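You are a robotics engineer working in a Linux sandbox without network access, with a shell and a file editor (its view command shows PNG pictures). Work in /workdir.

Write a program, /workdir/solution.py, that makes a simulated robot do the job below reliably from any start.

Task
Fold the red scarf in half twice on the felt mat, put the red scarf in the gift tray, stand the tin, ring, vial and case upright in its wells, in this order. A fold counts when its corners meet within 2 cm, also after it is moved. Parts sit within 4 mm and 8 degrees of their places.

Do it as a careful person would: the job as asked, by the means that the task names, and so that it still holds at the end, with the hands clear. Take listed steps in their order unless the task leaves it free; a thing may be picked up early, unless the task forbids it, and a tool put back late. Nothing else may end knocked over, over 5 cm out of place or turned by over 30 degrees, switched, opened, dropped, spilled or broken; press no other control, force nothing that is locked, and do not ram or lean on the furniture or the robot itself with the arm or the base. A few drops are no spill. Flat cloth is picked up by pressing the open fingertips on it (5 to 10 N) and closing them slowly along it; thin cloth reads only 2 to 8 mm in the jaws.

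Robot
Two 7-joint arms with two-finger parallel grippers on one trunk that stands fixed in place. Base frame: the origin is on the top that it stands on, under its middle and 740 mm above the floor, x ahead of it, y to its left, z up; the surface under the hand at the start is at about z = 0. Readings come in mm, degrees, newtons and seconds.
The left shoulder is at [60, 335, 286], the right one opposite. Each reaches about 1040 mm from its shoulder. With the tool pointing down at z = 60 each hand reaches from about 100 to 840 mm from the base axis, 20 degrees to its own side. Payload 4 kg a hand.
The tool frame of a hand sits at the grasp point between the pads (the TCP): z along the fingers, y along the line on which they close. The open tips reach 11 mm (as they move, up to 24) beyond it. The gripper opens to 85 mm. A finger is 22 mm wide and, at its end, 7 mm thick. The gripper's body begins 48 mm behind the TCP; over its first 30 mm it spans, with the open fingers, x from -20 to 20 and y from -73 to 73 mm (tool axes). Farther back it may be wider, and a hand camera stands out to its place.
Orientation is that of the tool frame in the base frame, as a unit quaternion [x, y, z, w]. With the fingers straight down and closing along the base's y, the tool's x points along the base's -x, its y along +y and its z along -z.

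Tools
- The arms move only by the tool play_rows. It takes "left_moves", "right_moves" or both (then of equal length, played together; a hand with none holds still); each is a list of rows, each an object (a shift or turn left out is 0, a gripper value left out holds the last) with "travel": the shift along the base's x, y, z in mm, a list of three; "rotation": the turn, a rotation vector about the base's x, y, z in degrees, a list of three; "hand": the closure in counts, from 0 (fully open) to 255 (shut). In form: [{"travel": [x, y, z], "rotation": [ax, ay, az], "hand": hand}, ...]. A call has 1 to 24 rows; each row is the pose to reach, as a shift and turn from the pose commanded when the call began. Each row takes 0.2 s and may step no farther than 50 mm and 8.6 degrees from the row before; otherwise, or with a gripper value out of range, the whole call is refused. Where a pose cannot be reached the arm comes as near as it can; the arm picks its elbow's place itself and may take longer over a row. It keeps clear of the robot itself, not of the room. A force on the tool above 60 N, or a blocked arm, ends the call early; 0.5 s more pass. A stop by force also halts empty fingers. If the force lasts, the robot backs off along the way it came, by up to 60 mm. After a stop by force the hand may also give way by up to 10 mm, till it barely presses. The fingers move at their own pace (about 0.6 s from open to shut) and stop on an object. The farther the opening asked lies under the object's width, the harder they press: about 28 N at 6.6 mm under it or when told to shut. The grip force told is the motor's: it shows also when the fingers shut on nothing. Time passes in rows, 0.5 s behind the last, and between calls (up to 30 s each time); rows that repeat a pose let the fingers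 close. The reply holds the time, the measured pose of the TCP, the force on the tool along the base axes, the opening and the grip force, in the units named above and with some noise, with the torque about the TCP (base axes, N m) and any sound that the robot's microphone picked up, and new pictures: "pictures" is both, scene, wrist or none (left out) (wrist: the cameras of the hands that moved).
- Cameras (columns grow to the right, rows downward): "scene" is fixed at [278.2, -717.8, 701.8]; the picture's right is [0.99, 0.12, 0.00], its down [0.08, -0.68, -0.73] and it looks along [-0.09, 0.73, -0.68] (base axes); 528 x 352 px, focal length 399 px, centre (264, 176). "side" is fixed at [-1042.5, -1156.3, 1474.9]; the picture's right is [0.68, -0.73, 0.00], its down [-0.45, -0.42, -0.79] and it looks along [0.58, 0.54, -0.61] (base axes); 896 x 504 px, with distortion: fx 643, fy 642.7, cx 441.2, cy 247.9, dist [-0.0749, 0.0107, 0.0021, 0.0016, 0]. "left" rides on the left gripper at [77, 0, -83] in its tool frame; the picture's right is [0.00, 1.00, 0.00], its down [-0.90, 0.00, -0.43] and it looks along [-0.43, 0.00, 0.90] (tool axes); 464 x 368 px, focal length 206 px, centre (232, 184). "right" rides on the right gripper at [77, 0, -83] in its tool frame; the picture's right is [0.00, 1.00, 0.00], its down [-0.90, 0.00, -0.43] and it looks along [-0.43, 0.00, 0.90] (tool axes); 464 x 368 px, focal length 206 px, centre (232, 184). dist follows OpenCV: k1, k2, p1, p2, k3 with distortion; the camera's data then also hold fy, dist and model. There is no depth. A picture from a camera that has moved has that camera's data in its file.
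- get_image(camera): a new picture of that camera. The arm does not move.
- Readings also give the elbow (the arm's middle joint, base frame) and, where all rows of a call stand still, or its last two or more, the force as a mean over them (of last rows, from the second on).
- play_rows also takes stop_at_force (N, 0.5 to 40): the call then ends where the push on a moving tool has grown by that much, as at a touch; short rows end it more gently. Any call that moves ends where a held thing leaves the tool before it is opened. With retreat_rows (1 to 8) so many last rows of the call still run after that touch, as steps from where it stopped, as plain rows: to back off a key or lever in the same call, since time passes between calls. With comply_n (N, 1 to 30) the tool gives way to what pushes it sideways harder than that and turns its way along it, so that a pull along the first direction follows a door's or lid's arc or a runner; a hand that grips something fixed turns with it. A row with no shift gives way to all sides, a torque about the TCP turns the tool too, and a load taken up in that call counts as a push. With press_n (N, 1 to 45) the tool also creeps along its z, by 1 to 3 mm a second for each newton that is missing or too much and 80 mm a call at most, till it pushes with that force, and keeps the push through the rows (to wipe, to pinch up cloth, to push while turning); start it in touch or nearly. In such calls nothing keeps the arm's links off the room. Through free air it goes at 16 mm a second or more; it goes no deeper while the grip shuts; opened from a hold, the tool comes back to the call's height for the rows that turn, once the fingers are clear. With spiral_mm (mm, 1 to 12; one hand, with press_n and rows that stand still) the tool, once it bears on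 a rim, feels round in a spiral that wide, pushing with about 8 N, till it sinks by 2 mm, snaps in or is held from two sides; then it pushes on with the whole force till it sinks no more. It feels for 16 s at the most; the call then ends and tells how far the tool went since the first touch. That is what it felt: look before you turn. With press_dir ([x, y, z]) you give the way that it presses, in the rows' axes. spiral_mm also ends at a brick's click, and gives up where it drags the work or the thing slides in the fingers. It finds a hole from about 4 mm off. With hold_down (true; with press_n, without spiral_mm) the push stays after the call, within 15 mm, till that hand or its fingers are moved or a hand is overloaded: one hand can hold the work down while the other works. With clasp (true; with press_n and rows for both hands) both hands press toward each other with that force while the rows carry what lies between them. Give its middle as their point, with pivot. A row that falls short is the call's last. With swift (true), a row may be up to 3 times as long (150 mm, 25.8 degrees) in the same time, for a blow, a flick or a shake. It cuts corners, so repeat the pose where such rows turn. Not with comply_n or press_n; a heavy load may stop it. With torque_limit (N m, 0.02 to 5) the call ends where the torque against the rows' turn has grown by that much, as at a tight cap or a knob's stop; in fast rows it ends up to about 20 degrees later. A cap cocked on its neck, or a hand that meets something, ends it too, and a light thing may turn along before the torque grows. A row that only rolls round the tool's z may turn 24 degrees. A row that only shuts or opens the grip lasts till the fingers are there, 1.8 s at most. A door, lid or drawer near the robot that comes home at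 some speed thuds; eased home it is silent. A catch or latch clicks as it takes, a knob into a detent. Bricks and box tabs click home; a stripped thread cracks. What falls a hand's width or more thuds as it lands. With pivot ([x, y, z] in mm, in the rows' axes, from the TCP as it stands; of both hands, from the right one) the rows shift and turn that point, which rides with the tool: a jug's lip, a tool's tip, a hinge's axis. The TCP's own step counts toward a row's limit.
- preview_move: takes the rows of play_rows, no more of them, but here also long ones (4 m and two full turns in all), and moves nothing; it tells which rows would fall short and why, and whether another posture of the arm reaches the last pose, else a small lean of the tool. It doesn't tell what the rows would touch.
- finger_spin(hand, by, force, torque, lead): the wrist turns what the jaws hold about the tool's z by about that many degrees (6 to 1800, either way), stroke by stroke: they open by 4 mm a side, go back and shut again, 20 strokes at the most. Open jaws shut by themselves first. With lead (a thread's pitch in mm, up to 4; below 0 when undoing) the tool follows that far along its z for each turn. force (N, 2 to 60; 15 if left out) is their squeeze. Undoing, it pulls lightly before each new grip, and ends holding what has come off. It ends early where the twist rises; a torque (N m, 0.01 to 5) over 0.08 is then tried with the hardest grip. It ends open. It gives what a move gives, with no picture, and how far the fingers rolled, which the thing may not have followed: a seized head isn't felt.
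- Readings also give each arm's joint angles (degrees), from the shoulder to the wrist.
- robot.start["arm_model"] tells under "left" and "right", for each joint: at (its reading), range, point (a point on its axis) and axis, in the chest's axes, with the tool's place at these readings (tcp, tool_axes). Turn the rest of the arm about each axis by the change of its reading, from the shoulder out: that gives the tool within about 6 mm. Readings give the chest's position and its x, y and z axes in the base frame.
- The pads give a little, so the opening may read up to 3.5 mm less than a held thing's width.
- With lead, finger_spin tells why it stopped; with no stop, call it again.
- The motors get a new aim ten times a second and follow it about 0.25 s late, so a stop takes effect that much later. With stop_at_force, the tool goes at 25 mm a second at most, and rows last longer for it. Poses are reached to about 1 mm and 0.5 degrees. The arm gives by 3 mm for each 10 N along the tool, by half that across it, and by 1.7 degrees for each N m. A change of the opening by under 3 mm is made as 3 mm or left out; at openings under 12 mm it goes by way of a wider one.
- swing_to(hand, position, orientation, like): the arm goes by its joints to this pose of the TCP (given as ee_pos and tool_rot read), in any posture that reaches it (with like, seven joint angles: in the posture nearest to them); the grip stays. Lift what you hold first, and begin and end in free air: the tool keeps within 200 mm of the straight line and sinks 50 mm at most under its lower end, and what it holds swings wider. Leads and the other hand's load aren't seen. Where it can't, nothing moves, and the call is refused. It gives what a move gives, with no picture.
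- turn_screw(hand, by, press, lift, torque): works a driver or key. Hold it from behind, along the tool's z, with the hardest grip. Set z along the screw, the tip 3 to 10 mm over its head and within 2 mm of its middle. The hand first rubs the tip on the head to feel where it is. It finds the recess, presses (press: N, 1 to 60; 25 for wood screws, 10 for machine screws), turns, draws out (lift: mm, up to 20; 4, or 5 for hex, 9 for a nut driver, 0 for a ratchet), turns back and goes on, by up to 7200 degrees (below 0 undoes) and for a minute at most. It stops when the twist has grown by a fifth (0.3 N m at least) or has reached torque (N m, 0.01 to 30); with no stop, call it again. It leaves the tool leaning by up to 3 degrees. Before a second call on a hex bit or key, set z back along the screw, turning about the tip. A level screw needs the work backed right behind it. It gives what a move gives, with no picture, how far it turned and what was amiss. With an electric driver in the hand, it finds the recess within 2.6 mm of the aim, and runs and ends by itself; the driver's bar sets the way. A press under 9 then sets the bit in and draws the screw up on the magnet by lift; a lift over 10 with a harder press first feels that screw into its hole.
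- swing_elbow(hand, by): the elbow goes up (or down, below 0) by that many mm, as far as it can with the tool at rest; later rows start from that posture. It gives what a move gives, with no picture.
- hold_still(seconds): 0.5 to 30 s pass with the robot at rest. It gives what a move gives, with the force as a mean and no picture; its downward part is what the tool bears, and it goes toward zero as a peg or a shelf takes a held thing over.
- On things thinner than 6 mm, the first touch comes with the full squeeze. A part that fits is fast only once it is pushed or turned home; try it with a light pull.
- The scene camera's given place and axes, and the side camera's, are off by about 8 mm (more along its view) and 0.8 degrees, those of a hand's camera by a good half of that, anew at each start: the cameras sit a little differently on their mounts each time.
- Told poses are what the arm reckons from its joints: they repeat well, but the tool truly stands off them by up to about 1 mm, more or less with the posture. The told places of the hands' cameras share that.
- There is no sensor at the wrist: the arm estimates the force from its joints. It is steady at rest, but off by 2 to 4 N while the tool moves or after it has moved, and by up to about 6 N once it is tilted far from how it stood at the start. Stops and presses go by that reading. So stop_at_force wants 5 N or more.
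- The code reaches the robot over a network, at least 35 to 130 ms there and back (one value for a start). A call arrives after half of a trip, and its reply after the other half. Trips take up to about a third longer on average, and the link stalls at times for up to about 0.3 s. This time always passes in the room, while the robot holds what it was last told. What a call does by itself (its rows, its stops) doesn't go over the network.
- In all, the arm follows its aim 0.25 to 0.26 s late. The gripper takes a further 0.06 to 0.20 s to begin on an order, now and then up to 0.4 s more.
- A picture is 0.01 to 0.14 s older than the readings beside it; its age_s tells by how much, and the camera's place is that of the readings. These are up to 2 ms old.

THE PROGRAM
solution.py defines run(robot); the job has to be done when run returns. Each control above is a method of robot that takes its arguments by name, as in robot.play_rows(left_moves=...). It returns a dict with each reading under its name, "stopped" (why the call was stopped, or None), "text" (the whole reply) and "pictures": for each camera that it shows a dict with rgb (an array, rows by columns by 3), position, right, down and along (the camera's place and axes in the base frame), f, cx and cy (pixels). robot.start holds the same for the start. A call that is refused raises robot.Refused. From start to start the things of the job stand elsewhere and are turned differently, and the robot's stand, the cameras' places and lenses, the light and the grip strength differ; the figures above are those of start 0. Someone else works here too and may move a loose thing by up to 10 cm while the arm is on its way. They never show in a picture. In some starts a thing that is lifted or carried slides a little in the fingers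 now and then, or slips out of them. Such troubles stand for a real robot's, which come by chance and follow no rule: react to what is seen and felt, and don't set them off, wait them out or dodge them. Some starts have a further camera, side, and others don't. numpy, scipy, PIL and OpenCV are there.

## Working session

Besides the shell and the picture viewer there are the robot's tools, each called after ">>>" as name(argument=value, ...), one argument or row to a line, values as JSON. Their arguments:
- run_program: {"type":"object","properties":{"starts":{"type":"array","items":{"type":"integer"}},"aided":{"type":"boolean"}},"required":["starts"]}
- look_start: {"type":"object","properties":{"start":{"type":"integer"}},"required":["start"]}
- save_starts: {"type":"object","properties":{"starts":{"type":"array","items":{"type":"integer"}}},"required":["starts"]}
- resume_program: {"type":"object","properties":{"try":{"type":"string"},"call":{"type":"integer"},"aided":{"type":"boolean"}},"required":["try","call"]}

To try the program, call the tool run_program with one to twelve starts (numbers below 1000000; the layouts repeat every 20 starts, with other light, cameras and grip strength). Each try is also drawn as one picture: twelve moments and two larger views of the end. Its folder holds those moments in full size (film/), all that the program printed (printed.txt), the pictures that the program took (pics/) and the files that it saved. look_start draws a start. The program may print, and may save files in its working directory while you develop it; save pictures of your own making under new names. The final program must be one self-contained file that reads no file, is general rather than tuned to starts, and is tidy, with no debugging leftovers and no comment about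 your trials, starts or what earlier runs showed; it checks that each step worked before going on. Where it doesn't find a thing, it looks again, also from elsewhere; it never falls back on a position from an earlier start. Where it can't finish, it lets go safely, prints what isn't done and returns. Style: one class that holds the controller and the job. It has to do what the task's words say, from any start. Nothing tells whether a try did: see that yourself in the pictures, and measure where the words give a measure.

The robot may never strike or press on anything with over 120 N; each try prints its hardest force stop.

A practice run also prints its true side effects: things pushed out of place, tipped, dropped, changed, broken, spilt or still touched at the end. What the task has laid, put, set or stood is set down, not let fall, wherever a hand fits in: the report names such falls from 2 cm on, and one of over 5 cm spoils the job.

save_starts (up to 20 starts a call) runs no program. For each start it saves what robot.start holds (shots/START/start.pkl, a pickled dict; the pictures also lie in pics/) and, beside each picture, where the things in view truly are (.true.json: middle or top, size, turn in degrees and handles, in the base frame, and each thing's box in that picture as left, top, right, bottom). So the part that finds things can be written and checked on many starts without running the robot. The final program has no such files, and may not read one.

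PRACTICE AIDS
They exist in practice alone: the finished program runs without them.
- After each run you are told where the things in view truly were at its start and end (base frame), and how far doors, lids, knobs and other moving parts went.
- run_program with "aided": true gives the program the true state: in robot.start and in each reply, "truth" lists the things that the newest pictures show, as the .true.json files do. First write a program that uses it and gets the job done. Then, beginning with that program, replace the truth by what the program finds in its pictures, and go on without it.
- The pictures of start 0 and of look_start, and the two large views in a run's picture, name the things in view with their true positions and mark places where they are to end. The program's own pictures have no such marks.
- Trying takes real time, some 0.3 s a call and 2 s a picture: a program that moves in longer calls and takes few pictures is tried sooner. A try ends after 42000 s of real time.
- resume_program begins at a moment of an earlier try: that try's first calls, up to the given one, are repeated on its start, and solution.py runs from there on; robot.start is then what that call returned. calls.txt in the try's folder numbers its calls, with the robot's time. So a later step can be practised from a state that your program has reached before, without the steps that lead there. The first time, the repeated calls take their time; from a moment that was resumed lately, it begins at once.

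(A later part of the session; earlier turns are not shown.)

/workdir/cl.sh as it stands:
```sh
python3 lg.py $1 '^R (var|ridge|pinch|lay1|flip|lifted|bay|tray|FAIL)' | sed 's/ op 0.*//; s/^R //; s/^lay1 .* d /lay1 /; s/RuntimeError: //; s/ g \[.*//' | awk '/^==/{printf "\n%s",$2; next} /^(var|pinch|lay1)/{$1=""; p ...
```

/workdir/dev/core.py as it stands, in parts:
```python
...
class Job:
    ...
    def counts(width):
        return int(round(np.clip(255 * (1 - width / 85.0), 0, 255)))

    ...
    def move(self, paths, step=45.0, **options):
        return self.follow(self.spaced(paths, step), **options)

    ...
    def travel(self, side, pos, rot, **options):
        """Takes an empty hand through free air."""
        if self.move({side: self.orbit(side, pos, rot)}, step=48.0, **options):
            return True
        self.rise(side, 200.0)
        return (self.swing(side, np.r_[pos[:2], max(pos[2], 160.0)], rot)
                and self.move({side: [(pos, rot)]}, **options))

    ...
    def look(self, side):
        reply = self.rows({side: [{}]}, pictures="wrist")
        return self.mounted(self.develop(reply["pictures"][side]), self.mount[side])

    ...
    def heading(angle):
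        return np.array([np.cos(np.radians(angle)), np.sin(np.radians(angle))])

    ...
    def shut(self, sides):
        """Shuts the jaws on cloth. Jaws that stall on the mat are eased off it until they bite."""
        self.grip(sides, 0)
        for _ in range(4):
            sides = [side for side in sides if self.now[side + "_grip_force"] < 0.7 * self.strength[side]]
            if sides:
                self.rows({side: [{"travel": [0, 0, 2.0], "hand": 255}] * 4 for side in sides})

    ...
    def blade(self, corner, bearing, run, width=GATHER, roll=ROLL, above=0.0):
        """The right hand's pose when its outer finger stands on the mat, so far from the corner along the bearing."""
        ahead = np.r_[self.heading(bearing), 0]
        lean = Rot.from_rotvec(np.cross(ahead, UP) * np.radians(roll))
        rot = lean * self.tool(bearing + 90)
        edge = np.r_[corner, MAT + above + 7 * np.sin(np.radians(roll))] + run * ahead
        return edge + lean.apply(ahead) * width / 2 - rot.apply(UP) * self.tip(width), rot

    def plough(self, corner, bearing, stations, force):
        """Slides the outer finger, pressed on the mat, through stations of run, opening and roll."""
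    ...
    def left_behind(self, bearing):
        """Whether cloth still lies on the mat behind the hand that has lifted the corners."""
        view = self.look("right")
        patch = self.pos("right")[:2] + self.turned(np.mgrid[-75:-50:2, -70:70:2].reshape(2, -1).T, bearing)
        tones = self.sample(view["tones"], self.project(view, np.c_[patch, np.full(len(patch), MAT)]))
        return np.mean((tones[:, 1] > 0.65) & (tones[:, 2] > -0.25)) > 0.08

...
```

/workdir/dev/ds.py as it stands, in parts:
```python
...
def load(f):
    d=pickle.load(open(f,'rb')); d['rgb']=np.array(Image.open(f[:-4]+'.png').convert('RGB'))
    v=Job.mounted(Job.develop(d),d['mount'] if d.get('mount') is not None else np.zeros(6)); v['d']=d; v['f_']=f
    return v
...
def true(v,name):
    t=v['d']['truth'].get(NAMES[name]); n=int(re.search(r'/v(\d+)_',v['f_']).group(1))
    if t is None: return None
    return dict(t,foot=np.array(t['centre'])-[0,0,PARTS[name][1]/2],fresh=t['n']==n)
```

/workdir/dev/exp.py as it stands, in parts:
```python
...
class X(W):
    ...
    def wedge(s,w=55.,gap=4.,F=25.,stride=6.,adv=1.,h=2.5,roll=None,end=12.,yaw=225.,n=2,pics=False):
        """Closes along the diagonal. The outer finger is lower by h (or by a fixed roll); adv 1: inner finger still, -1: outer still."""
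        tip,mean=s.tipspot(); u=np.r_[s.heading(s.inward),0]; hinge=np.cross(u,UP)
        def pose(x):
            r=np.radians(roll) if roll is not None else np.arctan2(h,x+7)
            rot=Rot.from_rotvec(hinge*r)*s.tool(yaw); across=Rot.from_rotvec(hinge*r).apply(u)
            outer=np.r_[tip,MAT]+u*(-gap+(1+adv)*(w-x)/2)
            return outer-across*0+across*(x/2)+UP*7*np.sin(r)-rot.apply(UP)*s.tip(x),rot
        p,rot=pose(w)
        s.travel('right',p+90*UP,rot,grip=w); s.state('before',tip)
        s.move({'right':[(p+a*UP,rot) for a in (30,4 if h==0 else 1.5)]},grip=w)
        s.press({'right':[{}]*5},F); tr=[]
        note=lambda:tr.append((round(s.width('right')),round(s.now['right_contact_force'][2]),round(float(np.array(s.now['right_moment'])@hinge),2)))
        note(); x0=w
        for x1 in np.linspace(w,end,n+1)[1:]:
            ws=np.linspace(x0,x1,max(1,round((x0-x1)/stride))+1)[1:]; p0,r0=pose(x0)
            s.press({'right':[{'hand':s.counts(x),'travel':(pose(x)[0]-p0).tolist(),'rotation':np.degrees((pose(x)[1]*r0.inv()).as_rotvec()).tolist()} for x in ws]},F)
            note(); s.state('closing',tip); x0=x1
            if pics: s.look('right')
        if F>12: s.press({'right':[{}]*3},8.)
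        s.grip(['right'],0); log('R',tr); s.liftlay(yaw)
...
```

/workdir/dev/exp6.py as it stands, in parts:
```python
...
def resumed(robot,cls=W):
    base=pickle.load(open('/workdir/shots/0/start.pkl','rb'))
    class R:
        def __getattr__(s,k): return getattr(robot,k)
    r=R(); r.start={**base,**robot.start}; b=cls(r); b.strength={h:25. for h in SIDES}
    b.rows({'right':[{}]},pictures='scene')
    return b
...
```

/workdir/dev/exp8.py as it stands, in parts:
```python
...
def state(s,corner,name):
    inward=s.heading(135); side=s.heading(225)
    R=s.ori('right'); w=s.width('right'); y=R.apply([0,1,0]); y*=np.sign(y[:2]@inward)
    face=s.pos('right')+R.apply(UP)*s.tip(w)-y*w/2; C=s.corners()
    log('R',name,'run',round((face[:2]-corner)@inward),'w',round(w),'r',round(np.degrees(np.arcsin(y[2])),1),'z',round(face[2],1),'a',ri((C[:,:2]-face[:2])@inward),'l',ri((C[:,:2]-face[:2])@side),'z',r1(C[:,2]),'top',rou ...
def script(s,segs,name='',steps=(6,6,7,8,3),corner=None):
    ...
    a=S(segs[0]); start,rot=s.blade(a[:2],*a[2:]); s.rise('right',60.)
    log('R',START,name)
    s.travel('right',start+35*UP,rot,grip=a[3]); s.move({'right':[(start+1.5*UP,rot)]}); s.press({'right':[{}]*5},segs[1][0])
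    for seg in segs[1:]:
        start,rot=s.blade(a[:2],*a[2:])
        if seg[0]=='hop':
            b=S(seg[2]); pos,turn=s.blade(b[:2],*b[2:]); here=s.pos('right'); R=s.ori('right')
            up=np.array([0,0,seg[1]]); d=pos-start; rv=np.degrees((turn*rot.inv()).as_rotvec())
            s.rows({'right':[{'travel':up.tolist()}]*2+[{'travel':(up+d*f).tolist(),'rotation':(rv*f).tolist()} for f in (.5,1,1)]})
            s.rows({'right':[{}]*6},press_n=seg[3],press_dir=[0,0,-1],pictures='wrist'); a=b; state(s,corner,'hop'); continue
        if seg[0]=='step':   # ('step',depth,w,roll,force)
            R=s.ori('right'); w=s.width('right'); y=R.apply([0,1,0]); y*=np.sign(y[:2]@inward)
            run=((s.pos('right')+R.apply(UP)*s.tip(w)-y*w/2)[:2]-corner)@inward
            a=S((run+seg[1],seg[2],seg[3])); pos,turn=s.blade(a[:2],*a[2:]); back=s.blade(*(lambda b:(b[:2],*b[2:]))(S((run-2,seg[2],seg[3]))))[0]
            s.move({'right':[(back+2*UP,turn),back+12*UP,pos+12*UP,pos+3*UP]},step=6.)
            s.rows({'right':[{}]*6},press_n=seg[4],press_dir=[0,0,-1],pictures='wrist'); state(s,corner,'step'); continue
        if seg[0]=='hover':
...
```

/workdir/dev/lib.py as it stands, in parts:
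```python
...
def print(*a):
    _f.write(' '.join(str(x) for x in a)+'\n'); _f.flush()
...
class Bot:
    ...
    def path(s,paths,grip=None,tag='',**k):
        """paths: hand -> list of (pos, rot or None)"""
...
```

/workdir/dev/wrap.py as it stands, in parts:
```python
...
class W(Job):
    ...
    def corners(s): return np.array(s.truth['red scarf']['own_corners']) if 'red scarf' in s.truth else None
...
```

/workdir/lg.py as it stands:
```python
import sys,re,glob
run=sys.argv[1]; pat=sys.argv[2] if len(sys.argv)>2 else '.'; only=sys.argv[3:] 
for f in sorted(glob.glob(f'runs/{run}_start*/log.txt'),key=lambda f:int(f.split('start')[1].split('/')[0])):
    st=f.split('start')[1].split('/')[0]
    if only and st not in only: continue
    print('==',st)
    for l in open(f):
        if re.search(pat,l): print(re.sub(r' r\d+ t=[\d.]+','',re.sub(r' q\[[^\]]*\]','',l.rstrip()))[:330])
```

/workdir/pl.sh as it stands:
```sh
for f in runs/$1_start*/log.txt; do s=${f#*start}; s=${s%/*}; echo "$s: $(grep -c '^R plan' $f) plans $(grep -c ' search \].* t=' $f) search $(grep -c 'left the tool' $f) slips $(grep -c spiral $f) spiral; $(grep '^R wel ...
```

```bash
cd /workdir
sh cl.sh 148; sh pl.sh 148
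```

```text
60 27.5 24.8; l7.5 r4.4 [1.6, 1.6]; [-10,5] [-12,5];
   flip [[1,7],[-17,5],[-8,-1],[-6,8]] z [5,3,4,4] max 18 top 37
   lifted 0 w2.3 [[10,10],[-7,-7],[-6,-6],[2,2]] z [70,52,54,52] max 30 top 90 bay [-101,74,-103,84]
   tray [[14,8],[-8,-6],[-6,-4],[2,4]] z [19,6,7,4] max 29 top 39
   FAIL the tin is not in sight
61 23.9 23.8; l7.0 r6.0 [1.6, 1.6]; [-34,2] [-44,3];
   flip [[-18,15],[-43,5],[-3,1],[1,4]] z [14,3,3,3] max 44 top 38
   lifted 0 w2.8 [[2,6],[-8,-18],[1,3],[4,8]] z [74,53,53,54] max 33 top 85 bay [-100,78,-106,82]
   tray [[6,5],[-12,-16],[1,4],[6,7]] z [26,4,4,4] max 35 top 35
62 31.8 30.0; l7.1 r5.4 [1.6, 1.6]; [-9,5] [-3,5];
   flip [[-1,6],[-5,4],[-2,-1],[-2,11]] z [6,3,3,5] max 12 top 26
   lifted 0 w2.8 [[2,1],[-2,-1],[-4,-3],[4,3]] z [68,60,62,67] max 10 top 100 bay [-101,82,-101,80]
   tray [[4,-1],[-4,2],[-5,-1],[6,1]] z [9,7,6,8] max 11 top 42
   FAIL the tin is not in sight
63 28.5 25.7; l9.3 r3.8 [1.7, 1.7]; [-9,8] [-5,8];
   flip [[0,3],[-9,7],[-7,-1],[-6,8]] z [5,3,4,4] max 10 top 33
   lifted 0 w2.7 [[6,5],[-2,-2],[-4,-4],[2,1]] z [54,54,55,54] max 13 top 93 bay [-93,85,-96,75]
   tray [[8,5],[-3,-1],[-5,-4],[1,1]] z [4,4,4,4] max 16 top 41
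64 22.6 23.0; l7.3 r7.0 [1.7, 1.7]; [-5,4] [-1,5];
   flip [[-1,0],[0,7],[0,2],[-7,0]] z [5,3,4,4] max 10 top 24
   lifted 1 w2.5 [[-13,11],[39,-32],[-10,13],[-15,9]] z [58,3,56,58] max 87 top 85
   lifted 1 w2.5 [[-10,5],[10,1],[-2,-7],[2,2]] z [91,49,65,71] max 46 top 91
   lifted 0 w2.0 [[-46,3],[8,8],[26,-4],[12,-7]] z [56,55,50,63] max 74 top 86 bay [-107,59,-63,112]
   tray [[78,60],[-16,-20],[-32,-26],[-31,-14]] z [5,6,4,18] max 139 top 71
65 25.8 24.5; l5.6 r3.5 [1.6, 1.6]; [-13,5] [-11,5];
   flip [[-1,8],[-6,6],[1,-1],[-1,9]] z [5,3,4,4] max 10 top 39
   lifted 0 w2.4 [[13,8],[-1,-6],[-8,-3],[-5,1]] z [85,46,50,50] max 44 top 87 bay [-97,86,-95,87]
   tray [[18,-1],[-4,-3],[-10,1],[-4,3]] z [27,4,7,6] max 34 top 43
66 17.5 17.4; l6.3 r3.7 [1.6, 1.6]; [-1,2] [-6,2];
   flip [[0,1],[-3,6],[1,4],[-8,0]] z [4,3,4,4] max 10 top 26
   lifted 1 w2.0 [[-8,12],[30,-30],[-7,12],[-14,6]] z [56,8,55,62] max 79 top 82
   lifted 1 w2.4 [[-17,14],[17,-13],[22,-16],[-23,14]] z [70,4,8,69] max 82 top 92
   lifted 1 w2.4 [[-13,-2],[12,2],[16,0],[-16,-2]] z [70,4,8,68] max 71 top 96
   tray [[32,-35],[-33,37],[-28,34],[28,-35]] z [14,5,9,12] max 97 top 34
   FAIL the fingers do not get all layers of the scarf
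67 30.4 30.6; l6.5 r6.7 [1.7, 1.7]; [-11,5] [-9,4];
   flip [[2,2],[-9,11],[-4,6],[0,5]] z [5,3,4,4] max 14 top 36
   lifted 0 w2.3 [[2,2],[-1,0],[-2,-2],[0,0]] z [51,51,51,51] max 6 top 85 bay [-100,85,-83,84]
   tray [[4,4],[-2,-2],[-2,-2],[0,0]] z [6,6,5,4] max 9 top 41
68 26.6 22.6; l6.4 r4.9 [1.7, 1.7]; [-12,7] [-2,7];
   flip [[1,3],[-2,9],[-1,1],[1,9]] z [4,3,4,4] max 8 top 28
   lifted 0 w2.4 [[1,2],[1,0],[-3,-2],[2,2]] z [67,55,59,60] max 12 top 102 bay [-82,96,-95,78]
   tray [[2,-2],[1,2],[-4,0],[0,0]] z [11,5,6,5] max 8 top 47
69 23.0 22.6; l6.3 r5.4 [1.5, 1.5]; [-10,7] [1,7];
   flip [[1,6],[-3,6],[-4,-1],[-5,9]] z [5,3,4,4] max 10 top 26
   lifted 0 w2.7 [[3,3],[-2,-2],[-2,-2],[2,2]] z [53,53,53,54] max 7 top 88 bay [-105,84,-87,92]
   tray [[1,-4],[0,5],[-3,1],[1,-3]] z [4,4,4,5] max 9 top 44
70 16.6 16.9; l8.8 r6.7 [1.6, 1.6]; [-9,3] [-14,2];
   flip [[1,6],[-16,1],[-4,-1],[-6,1]] z [5,3,4,4] max 18 top 25
   lifted 0 w2.8 [[8,7],[-4,-4],[-2,-2],[0,0]] z [59,49,50,50] max 19 top 95 bay [-99,81,-110,75]
   tray [[10,5],[-5,-4],[-3,-2],[-1,0]] z [11,4,5,4] max 19 top 43
   FAIL the ring is not in sight
71 17.2 17.2; l6.0 r6.3 [1.5, 1.5]; [-7,5] [0,5];
   flip [[0,1],[0,7],[1,3],[-3,6]] z [5,3,4,4] max 6 top 29
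   lifted 0 w2.9 [[1,0],[3,2],[-2,-2],[-1,-2]] z [67,59,60,63] max 8 top 101 bay [-105,85,-79,103]
   tray [[-1,-4],[3,-1],[-1,4],[-1,0]] z [8,7,8,7] max 8 top 43
60: 1 plans 14 search 2 slips 0 spiral; [292.0,-183.8,0.1] [292.3,-183.7,0.1] tin-[-209,-33,-8]t180 R FAIL RuntimeError: the tin is not in sight
61: 4 plans 3 search 1 slips 0 spiral; [292.4,-184.9,0.0] [294.3,-187.7,0.4] tin+[1,0,0]t0 ring+[0,-1,0]t0 vial+[0,0,0]t0 case+[0,0,0]t0 
62: 2 plans 19 search 2 slips 0 spiral; [293.0,-384.2,-0.0] [293.1,-384.2,-0.1] tin-[1,1,4]t10 R FAIL RuntimeError: the tin is not in sight
63: 4 plans 10 search 0 slips 0 spiral; [292.6,-183.8,-0.1] [292.8,-183.5,0.2] tin+[0,1,0]t0 ring+[0,1,0]t0 vial+[0,1,0]t0 case+[1,0,0]t0 
64: 5 plans 3 search 4 slips 0 spiral; [292.3,-483.9,-0.1] [292.7,-484.7,0.1] tin+[1,1,0]t0 ring+[0,1,0]t0 
65: 4 plans 8 search 1 slips 0 spiral; [292.7,-183.3,-0.1] [294.0,-183.1,0.2] tin+[1,1,0]t0 ring+[0,1,0]t0 vial+[0,2,0]t0 case+[0,1,0]t0 
66: 0 plans 0 search 1 slips 0 spiral;   R FAIL RuntimeError: the fingers do not get all layers of the scarf
67: 4 plans 6 search 0 slips 0 spiral; [291.4,-184.3,0.1] [291.7,-185.5,0.3] tin+[-1,1,0]t0 ring+[-2,1,0]t0 vial+[0,1,0]t0 case+[-1,1,0]t0 
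68: 5 plans 3 search 1 slips 0 spiral; [292.0,-185.0,-0.1] [292.6,-186.6,0.3] tin+[0,0,0]t0 ring+[0,0,0]t0 vial+[0,0,0]t0 case+[1,0,0]t0 
69: 4 plans 3 search 1 slips 0 spiral; [242.9,-634.3,0.1] [243.1,-634.5,0.5] tin+[2,1,0]t0 ring+[0,0,0]t0 vial+[2,0,0]t0 case+[0,0,0]t0 
70: 27 plans 228 search 0 slips 0 spiral; [291.6,-184.2,0.0] [292.3,-185.4,0.2] tin+[0,1,0]t0 vial+[0,1,0]t0 [408 approach swing_to] REFUSED it found no way there; nothing moved
[411 approach swing_to] REFUSED it found no way there; nothing moved
[414 approach swing_to] REFUSED it found no way there; nothing moved
[416 approach swing_to] REFUSED it found no way there; nothing moved
[418 approach swing_to] REFUSED it found no way there; nothing moved
R FAIL RuntimeError: the ring is not in sight
71: 5 plans 6 search 2 slips 0 spiral; [292.8,-484.8,-0.2] [292.9,-486.1,0.0] tin+[0,0,0]t0 ring+[0,0,0]t180 vial+[0,0,0]t0 case+[-1,2,0]t0 
```

```bash
cd /workdir && cat dev/exp8.py | head -12; for s in 60 61 62 63 64 65 66 67 68 69 70 71; do echo "== $s"; grep -E '^\[[0-9]+ (buckle|plough|take_corners) ' runs/148_start$s/log.txt | head -8 | sed -E 's/ r[0-9]+ t=[0-9.]+//; s/ q\[[^]]*\]//; s/ g[0-9]+//' | cut -c1-150 | awk 'NR==3||NR==4||NR==7' ; done
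```

```text
from exp7 import *
def state(s,corner,name):
    inward=s.heading(135); side=s.heading(225)
    R=s.ori('right'); w=s.width('right'); y=R.apply([0,1,0]); y*=np.sign(y[:2]@inward)
    face=s.pos('right')+R.apply(UP)*s.tip(w)-y*w/2; C=s.corners()
    log('R',name,'run',round((face[:2]-corner)@inward),'w',round(w),'r',round(np.degrees(np.arcsin(y[2])),1),'z',round(face[2],1),'a',ri((C[:,:2]-face[:2])@inward),'l',ri((C[:,:2]-face[:2])@side),'z',r1(C[:,2]),'top',round(s.truth['red scarf']['top_z']))
def script(s,segs,name='',steps=(6,6,7,8,3),corner=None):
    """segs: first (run,w,roll); then (force,[stations]) pressed, or ('hop',lift,station,force)"""
    if corner is None: corner=s.corners()[0,:2]-REL[START]
    inward=s.heading(135); side=s.heading(225)
    S=lambda r: np.array((*(corner+r[0]*inward+(r[3] if len(r)>3 else 0)*side),135.+(r[4] if len(r)>4 else 0),r[1],r[2]))
    a=S(segs[0]); start,rot=s.blade(a[:2],*a[2:]); s.rise('right',60.)
== 60
[56 buckle ] r[433.1,185.8,26.6] F[1,-1,3] w64.5 S[[457,169,5],[449,158,3],[450,160,3],[456,166,4]] top37 op0.24
[57 plough ] r[425.6,195.3,26.0] F[2,-4,8] w65.3 S[[451,178,5],[442,167,3],[442,169,3],[449,176,4]] top37 op0.23
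[60 take_corners ] r[460.5,159.3,24.5] F[0,-4,11] w65.5 S[[471,164,19],[448,162,3],[455,159,15],[466,163,17]] top35 op0.24
== 61
[56 buckle ] r[433.9,189.0,26.5] F[1,0,0] w64.4 S[[446,168,15],[430,153,3],[454,168,3],[456,171,4]] top37 op0.24
[57 plough ] r[425.6,199.9,25.8] F[3,-3,8] w65.6 S[[435,181,19],[425,161,3],[446,178,3],[449,181,4]] top38 op0.24
[60 take_corners ] r[463.0,159.4,21.1] F[0,-7,9] w66.8 S[[450,175,14],[428,159,3],[451,174,3],[461,174,4]] top36 op0.24
== 62
[55 buckle ] r[422.4,-10.7,25.5] F[0,0,0] w64.4 S[[446,-29,9],[443,-32,3],[442,-33,3],[448,-27,9]] top30 op0.25
[56 plough ] r[416.4,-3.4,24.4] F[3,-5,12] w64.4 S[[440,-22,9],[437,-25,3],[436,-26,3],[443,-20,9]] top36 op0.24
[59 take_corners ] r[449.8,-37.7,23.7] F[0,-2,10] w63.9 S[[459,-42,10],[441,-28,3],[453,-43,4],[459,-39,11]] top27 op0.26
== 63
[55 buckle ] r[429.9,188.4,26.8] F[1,-2,4] w64.5 S[[452,170,5],[453,164,3],[449,162,3],[451,168,4]] top32 op0.24
[56 plough ] r[420.2,199.4,26.1] F[2,-3,9] w64.9 S[[443,181,4],[444,174,3],[439,173,3],[442,179,4]] top31 op0.23
[59 take_corners ] r[455.8,161.7,24.6] F[-1,-3,10] w65.1 S[[466,164,10],[450,166,4],[448,161,6],[455,164,4]] top32 op0.24
== 64
[55 buckle ] r[434.7,-36.6,26.2] F[0,-2,4] w64.7 S[[456,-57,6],[473,-69,4],[458,-57,3],[455,-60,4]] top33 op0.25
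[56 plough ] r[426.0,-26.2,25.6] F[2,-4,10] w65.5 S[[447,-48,4],[465,-59,4],[450,-47,3],[446,-50,4]] top35 op0.25
[59 take_corners ] r[460.5,-64.0,22.9] F[0,-4,10] w66.4
== 65
[55 buckle ] r[425.8,187.0,27.0] F[3,-1,5] w64.8 S[[449,170,5],[456,158,3],[454,157,3],[452,164,4]] top38 op0.25
[56 plough ] r[416.3,198.2,26.5] F[3,-1,6] w65.1 S[[439,185,8],[445,172,3],[443,170,3],[443,174,3]] top38 op0.25
[59 take_corners ] r[452.0,160.6,23.4] F[-1,-6,10] w65.9 S[[444,173,5],[448,169,3],[445,169,4],[451,168,4]] top39 op0.25
== 66
[54 buckle ] r[433.1,-76.0,27.3] F[1,-2,3] w65.2 S[[453,-96,7],[463,-108,3],[458,-96,3],[451,-101,4]] top28 op0.24
[55 plough ] r[424.6,-65.3,26.6] F[3,-2,9] w65.2 S[[443,-84,8],[455,-97,3],[450,-87,3],[443,-91,4]] top32 op0.24
[58 take_corners ] r[459.7,-104.2,22.5] F[-1,-6,9] w67.7 S[[465,-103,3],[455,-98,4],[452,-90,4],[449,-98,9]] top26 op0.25
== 67
[54 buckle ] r[433.1,184.2,26.3] F[0,0,3] w64.0 S[[451,169,8],[464,154,3],[468,150,3],[466,153,4]] top35 op0.25
[55 plough ] r[423.1,195.7,26.1] F[2,0,7] w64.9 S[[441,181,8],[454,166,3],[458,162,3],[456,164,4]] top32 op0.24
[58 take_corners ] r[460.6,156.3,23.3] F[1,-4,11] w65.1
== 68
[54 buckle ] r[431.6,189.4,26.3] F[0,-1,3] w64.8 S[[454,172,6],[462,166,3],[452,169,4],[457,174,4]] top31 op0.25
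[55 plough ] r[422.7,201.0,25.6] F[3,-3,6] w65.3 S[[446,183,7],[453,178,3],[444,180,4],[449,186,5]] top37 op0.24
[58 take_corners ] r[459.1,161.8,23.1] F[-1,-3,10] w66.0 S[[468,158,13],[464,165,3],[459,163,3],[469,161,3]] top31 op0.25
== 69
[54 buckle ] r[437.9,-122.0,26.3] F[1,-2,5] w64.8 S[[461,-140,5],[462,-142,3],[458,-147,3],[462,-141,4]] top27 op0.26
[55 plough ] r[429.0,-111.4,25.7] F[3,-2,8] w65.7 S[[453,-130,5],[453,-132,3],[449,-136,3],[453,-131,4]] top31 op0.25
[58 take_corners ] r[465.4,-148.6,23.0] F[1,-5,10] w66.3 S[[473,-149,3],[462,-148,3],[464,-148,4],[471,-149,3]] top27 op0.26
== 70
[54 buckle ] r[435.2,191.8,26.6] F[-1,1,3] w64.8 S[[459,177,8],[458,155,3],[453,169,4],[453,169,5]] top30 op0.25
[55 plough ] r[426.5,202.4,25.8] F[1,-2,10] w66.0 S[[453,187,8],[450,165,3],[444,179,4],[444,179,5]] top36 op0.24
[58 take_corners ] r[462.5,164.6,23.5] F[-3,-3,10] w66.8 S[[474,164,9],[455,160,3],[456,163,3],[460,163,3]] top26 op0.25
== 71
[56 buckle ] r[434.0,-37.3,26.1] F[1,-4,3] w64.5 S[[455,-58,6],[457,-55,4],[456,-57,3],[456,-57,5]] top29 op0.25
[57 plough ] r[425.2,-27.1,25.0] F[4,-6,10] w65.6 S[[446,-49,6],[449,-46,3],[447,-47,3],[447,-47,5]] top34 op0.24
[60 take_corners ] r[460.4,-63.9,23.6] F[0,-5,9] w66.4 S[[469,-69,11],[452,-50,4],[461,-64,3],[466,-69,6]] top29 op0.25
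```

```bash
cd /workdir && python3 - <<'EOF'
import json,glob
for s in (0,4,9):
    d=json.load(open(glob.glob(f'shots/{s}/pics/*scene.true.json')[0]))
    d=d if isinstance(d,list) else d.get('things',d)
    for x in d:
        if any(k in x['name'] for k in ('basket','mat','shirt','table','top')): print(s,{k:v for k,v in x.items() if k not in('box',)})
EOF
```

```text
0 {'name': 'felt mat', 'top': [460.0, 373.0, 3.0], 'size': [580.0, 540.0], 'yaw': 90.0}
0 {'name': 'small wicker basket', 'centre': [504.0, -78.0, 20.0], 'size': [320.0, 170.0, 40.0], 'yaw': -91.0, 'tilt': 0, 'foot_top_z': [0.0, 40.0]}
4 {'name': 'felt mat', 'top': [460.0, 73.0, 3.0], 'size': [580.0, 540.0], 'yaw': 90.0}
4 {'name': 'small wicker basket', 'centre': [498.0, -390.0, 20.0], 'size': [320.0, 170.0, 40.0], 'yaw': -91.0, 'tilt': 0, 'foot_top_z': [0.0, 40.0]}
9 {'name': 'felt mat', 'top': [410.0, -77.0, 3.0], 'size': [580.0, 540.0], 'yaw': 90.0}
```

View /workdir/start0/pics/000_side.png

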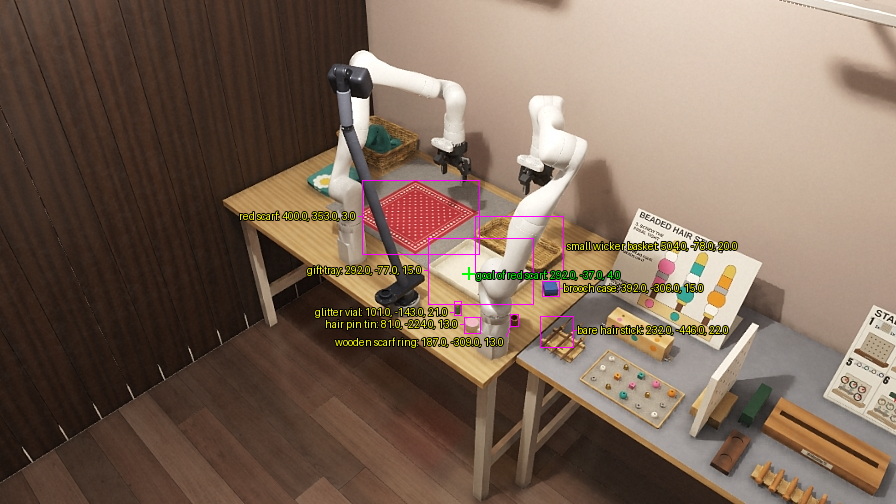

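```bash
cd /workdir
cat > dev/exp11.py <<'EOF'
from exp8 import *
class G(W):
    def setup(s):
        C=s.corners(); s.c=np.array([C[:,0].max(),C[:,1].min()]); s.u=s.heading(135)
    def P(s,run,w=64,roll=8,dz=0.): return s.blade(s.c,135.,run,w,roll,dz)
    def free(s,pts,step=4.,name=''):
        rows=[]
        for a,b in zip(pts,pts[1:]):
            rows+=list(np.linspace(a,b,max(1,int(np.ceil((np.abs(np.subtract(b,a))/(step,8,3,step)).max())))+1)[1:])
        here,back=s.pos('right'),s.ori('right').inv()
        if hasattr(s,'cmd'): here,back=s.cmd[0],s.cmd[1].inv()
        s.rows({'right':[{'hand':s.counts(q[1]),'travel':(s.P(*q)[0]-here).tolist(),'rotation':np.degrees((s.P(*q)[1]*back).as_rotvec()).tolist()} for q in rows]},**({'pictures':'wrist'} if name else {}))
        s.cmd=s.P(*rows[-1])
        if name: state(s,s.c,name+str(ri(s.now['right_contact_force'])))
    def land(s,a):
        s.travel('right',*s.P(*a[:3],35),grip=a[1]); s.move({'right':[s.P(*a[:3],3)]},step=14.)
    def push(s,pts,force,name=''):
        s.plough(s.c,135.,pts,force)
        if name: s.look('right'); state(s,s.c,name)
    def finish(s):
        s.shut(['right']); spot=s.pos('right')
        s.move({'right':[spot+np.r_[s.u*run,up] for run,up in ((3,15),(20,40),(55,55))]},step=15.); s.left_behind(135.)
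def ride(s,roll=3.5,w=84):
    s.setup(); s.land((-8,w,roll))
    s.free([(-8,w,roll,3),(-8,w,roll,-1),(16,w,roll,-1)],name='in')
    s.free([(16,w,roll,-1),(24,w,roll,1.5)],name='up1')
    s.free([(24,w,roll,1.5),(32,w,roll,4)],name='up2')
    s.free([(32,w,roll,4),(40,w-8,6,-1)],name='down')
    s.push([(40,w-8,6),(74,32,8),(94,12,0),(100,6,0)],10.,'close'); s.finish()
EOF
cat > solution.py <<'EOF'
import sys; sys.path.insert(0,'/workdir/dev')
from exp11 import *
def run(robot):
    ride(resumed(robot,G))
EOF
for s in 60 64 65 66; do grep -E ' (open_corner|outline_from) ' runs/148_start$s/log.txt | cut -c1-24 | head -4 | tr '\n' ' '; echo; done
```

```text
[44 outline_from ] r14 t [45 outline_from ] r4 t= [52 outline_from ] r2 t= [53 outline_from ] r1 t= 
[43 outline_from ] r16 t [44 outline_from ] r5 t= [51 outline_from ] r3 t= [52 outline_from ] r2 t= 
[43 outline_from ] r17 t [44 outline_from ] r4 t= [51 outline_from ] r3 t= [52 outline_from ] r2 t= 
[42 outline_from ] r16 t [43 outline_from ] r4 t= [50 outline_from ] r4 t= [51 outline_from ] r2 t= 
```

>>> resume_program(
  try="148_start64",
  call=52,
  aided=true,
)

```text
start 64: the program ran to its end; ended at 131 s after 12 calls; force stops 0; side effects: neckerchief is still touched; picture: runs/149_start64/film.png
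truly, at the start (base frame, mm): red scarf middle [400.0, 53.0, 3.0], its own corners [[220.0, 233.0, 3.0], [220.0, -127.0, 3.0], [580.0, -127.0, 3.0], [580.0, 233.0, 3.0]], 100% lying open; felt mat top [460.0, 73.0, 3.0], turned 90.0 degrees; gift tray top [292.0, -338.0, 4.0], turned 90.0 degrees; hair pin tin middle [565.0, -610.0, 13.0], turned 148.0 degrees; wooden scarf ring middle [143.0, -638.0, 13.0], turned 179.0 degrees; glitter vial middle [202.0, -559.0, 21.0], turned -104.0 degrees; brooch case middle [487.0, -625.0, 15.0], turned 161.0 degrees; bare hair stick middle [232.0, -747.0, 22.0], turned -90.0 degrees; bare hair stick middle [232.0, -785.0, 22.0], turned -90.0 degrees; small wicker basket middle [498.0, -391.0, 20.0], turned -91.0 degrees; gift tray middle [292.0, -378.0, 15.0], turned -90.0 degrees; stick rest middle [210.0, -785.0, 11.0], turned -90.0 degrees; bare hair stick middle [232.0, -823.0, 22.0], turned -90.0 degrees; hair stick pattern card middle [619.0, -945.0, 133.0], turned -90.0 degrees; pearl bead middle [260.0, -930.0, 11.0], turned -90.0 degrees
truly, at the end (base frame, mm): red scarf middle [354.0, 40.0, 33.0], its own corners [[340.0, 22.0, 112.0], [368.0, 33.0, 52.0], [366.0, 38.0, 59.0], [352.0, 21.0, 114.0]], 15% lying open; felt mat top [460.0, 73.0, 3.0], turned 90.0 degrees; gift tray top [292.0, -338.0, 4.0], turned 90.0 degrees; hair pin tin middle [565.0, -610.0, 13.0], turned 148.0 degrees; wooden scarf ring middle [143.0, -638.0, 13.0], turned 179.0 degrees; glitter vial middle [202.0, -559.0, 21.0], turned -104.0 degrees; brooch case middle [487.0, -625.0, 15.0], turned 161.0 degrees; folded teal t-shirt middle [345.0, 468.0, 31.0], turned -89.0 degrees; folded teal t-shirt middle [355.0, 472.0, 10.0],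 turned -91.0 degrees
```

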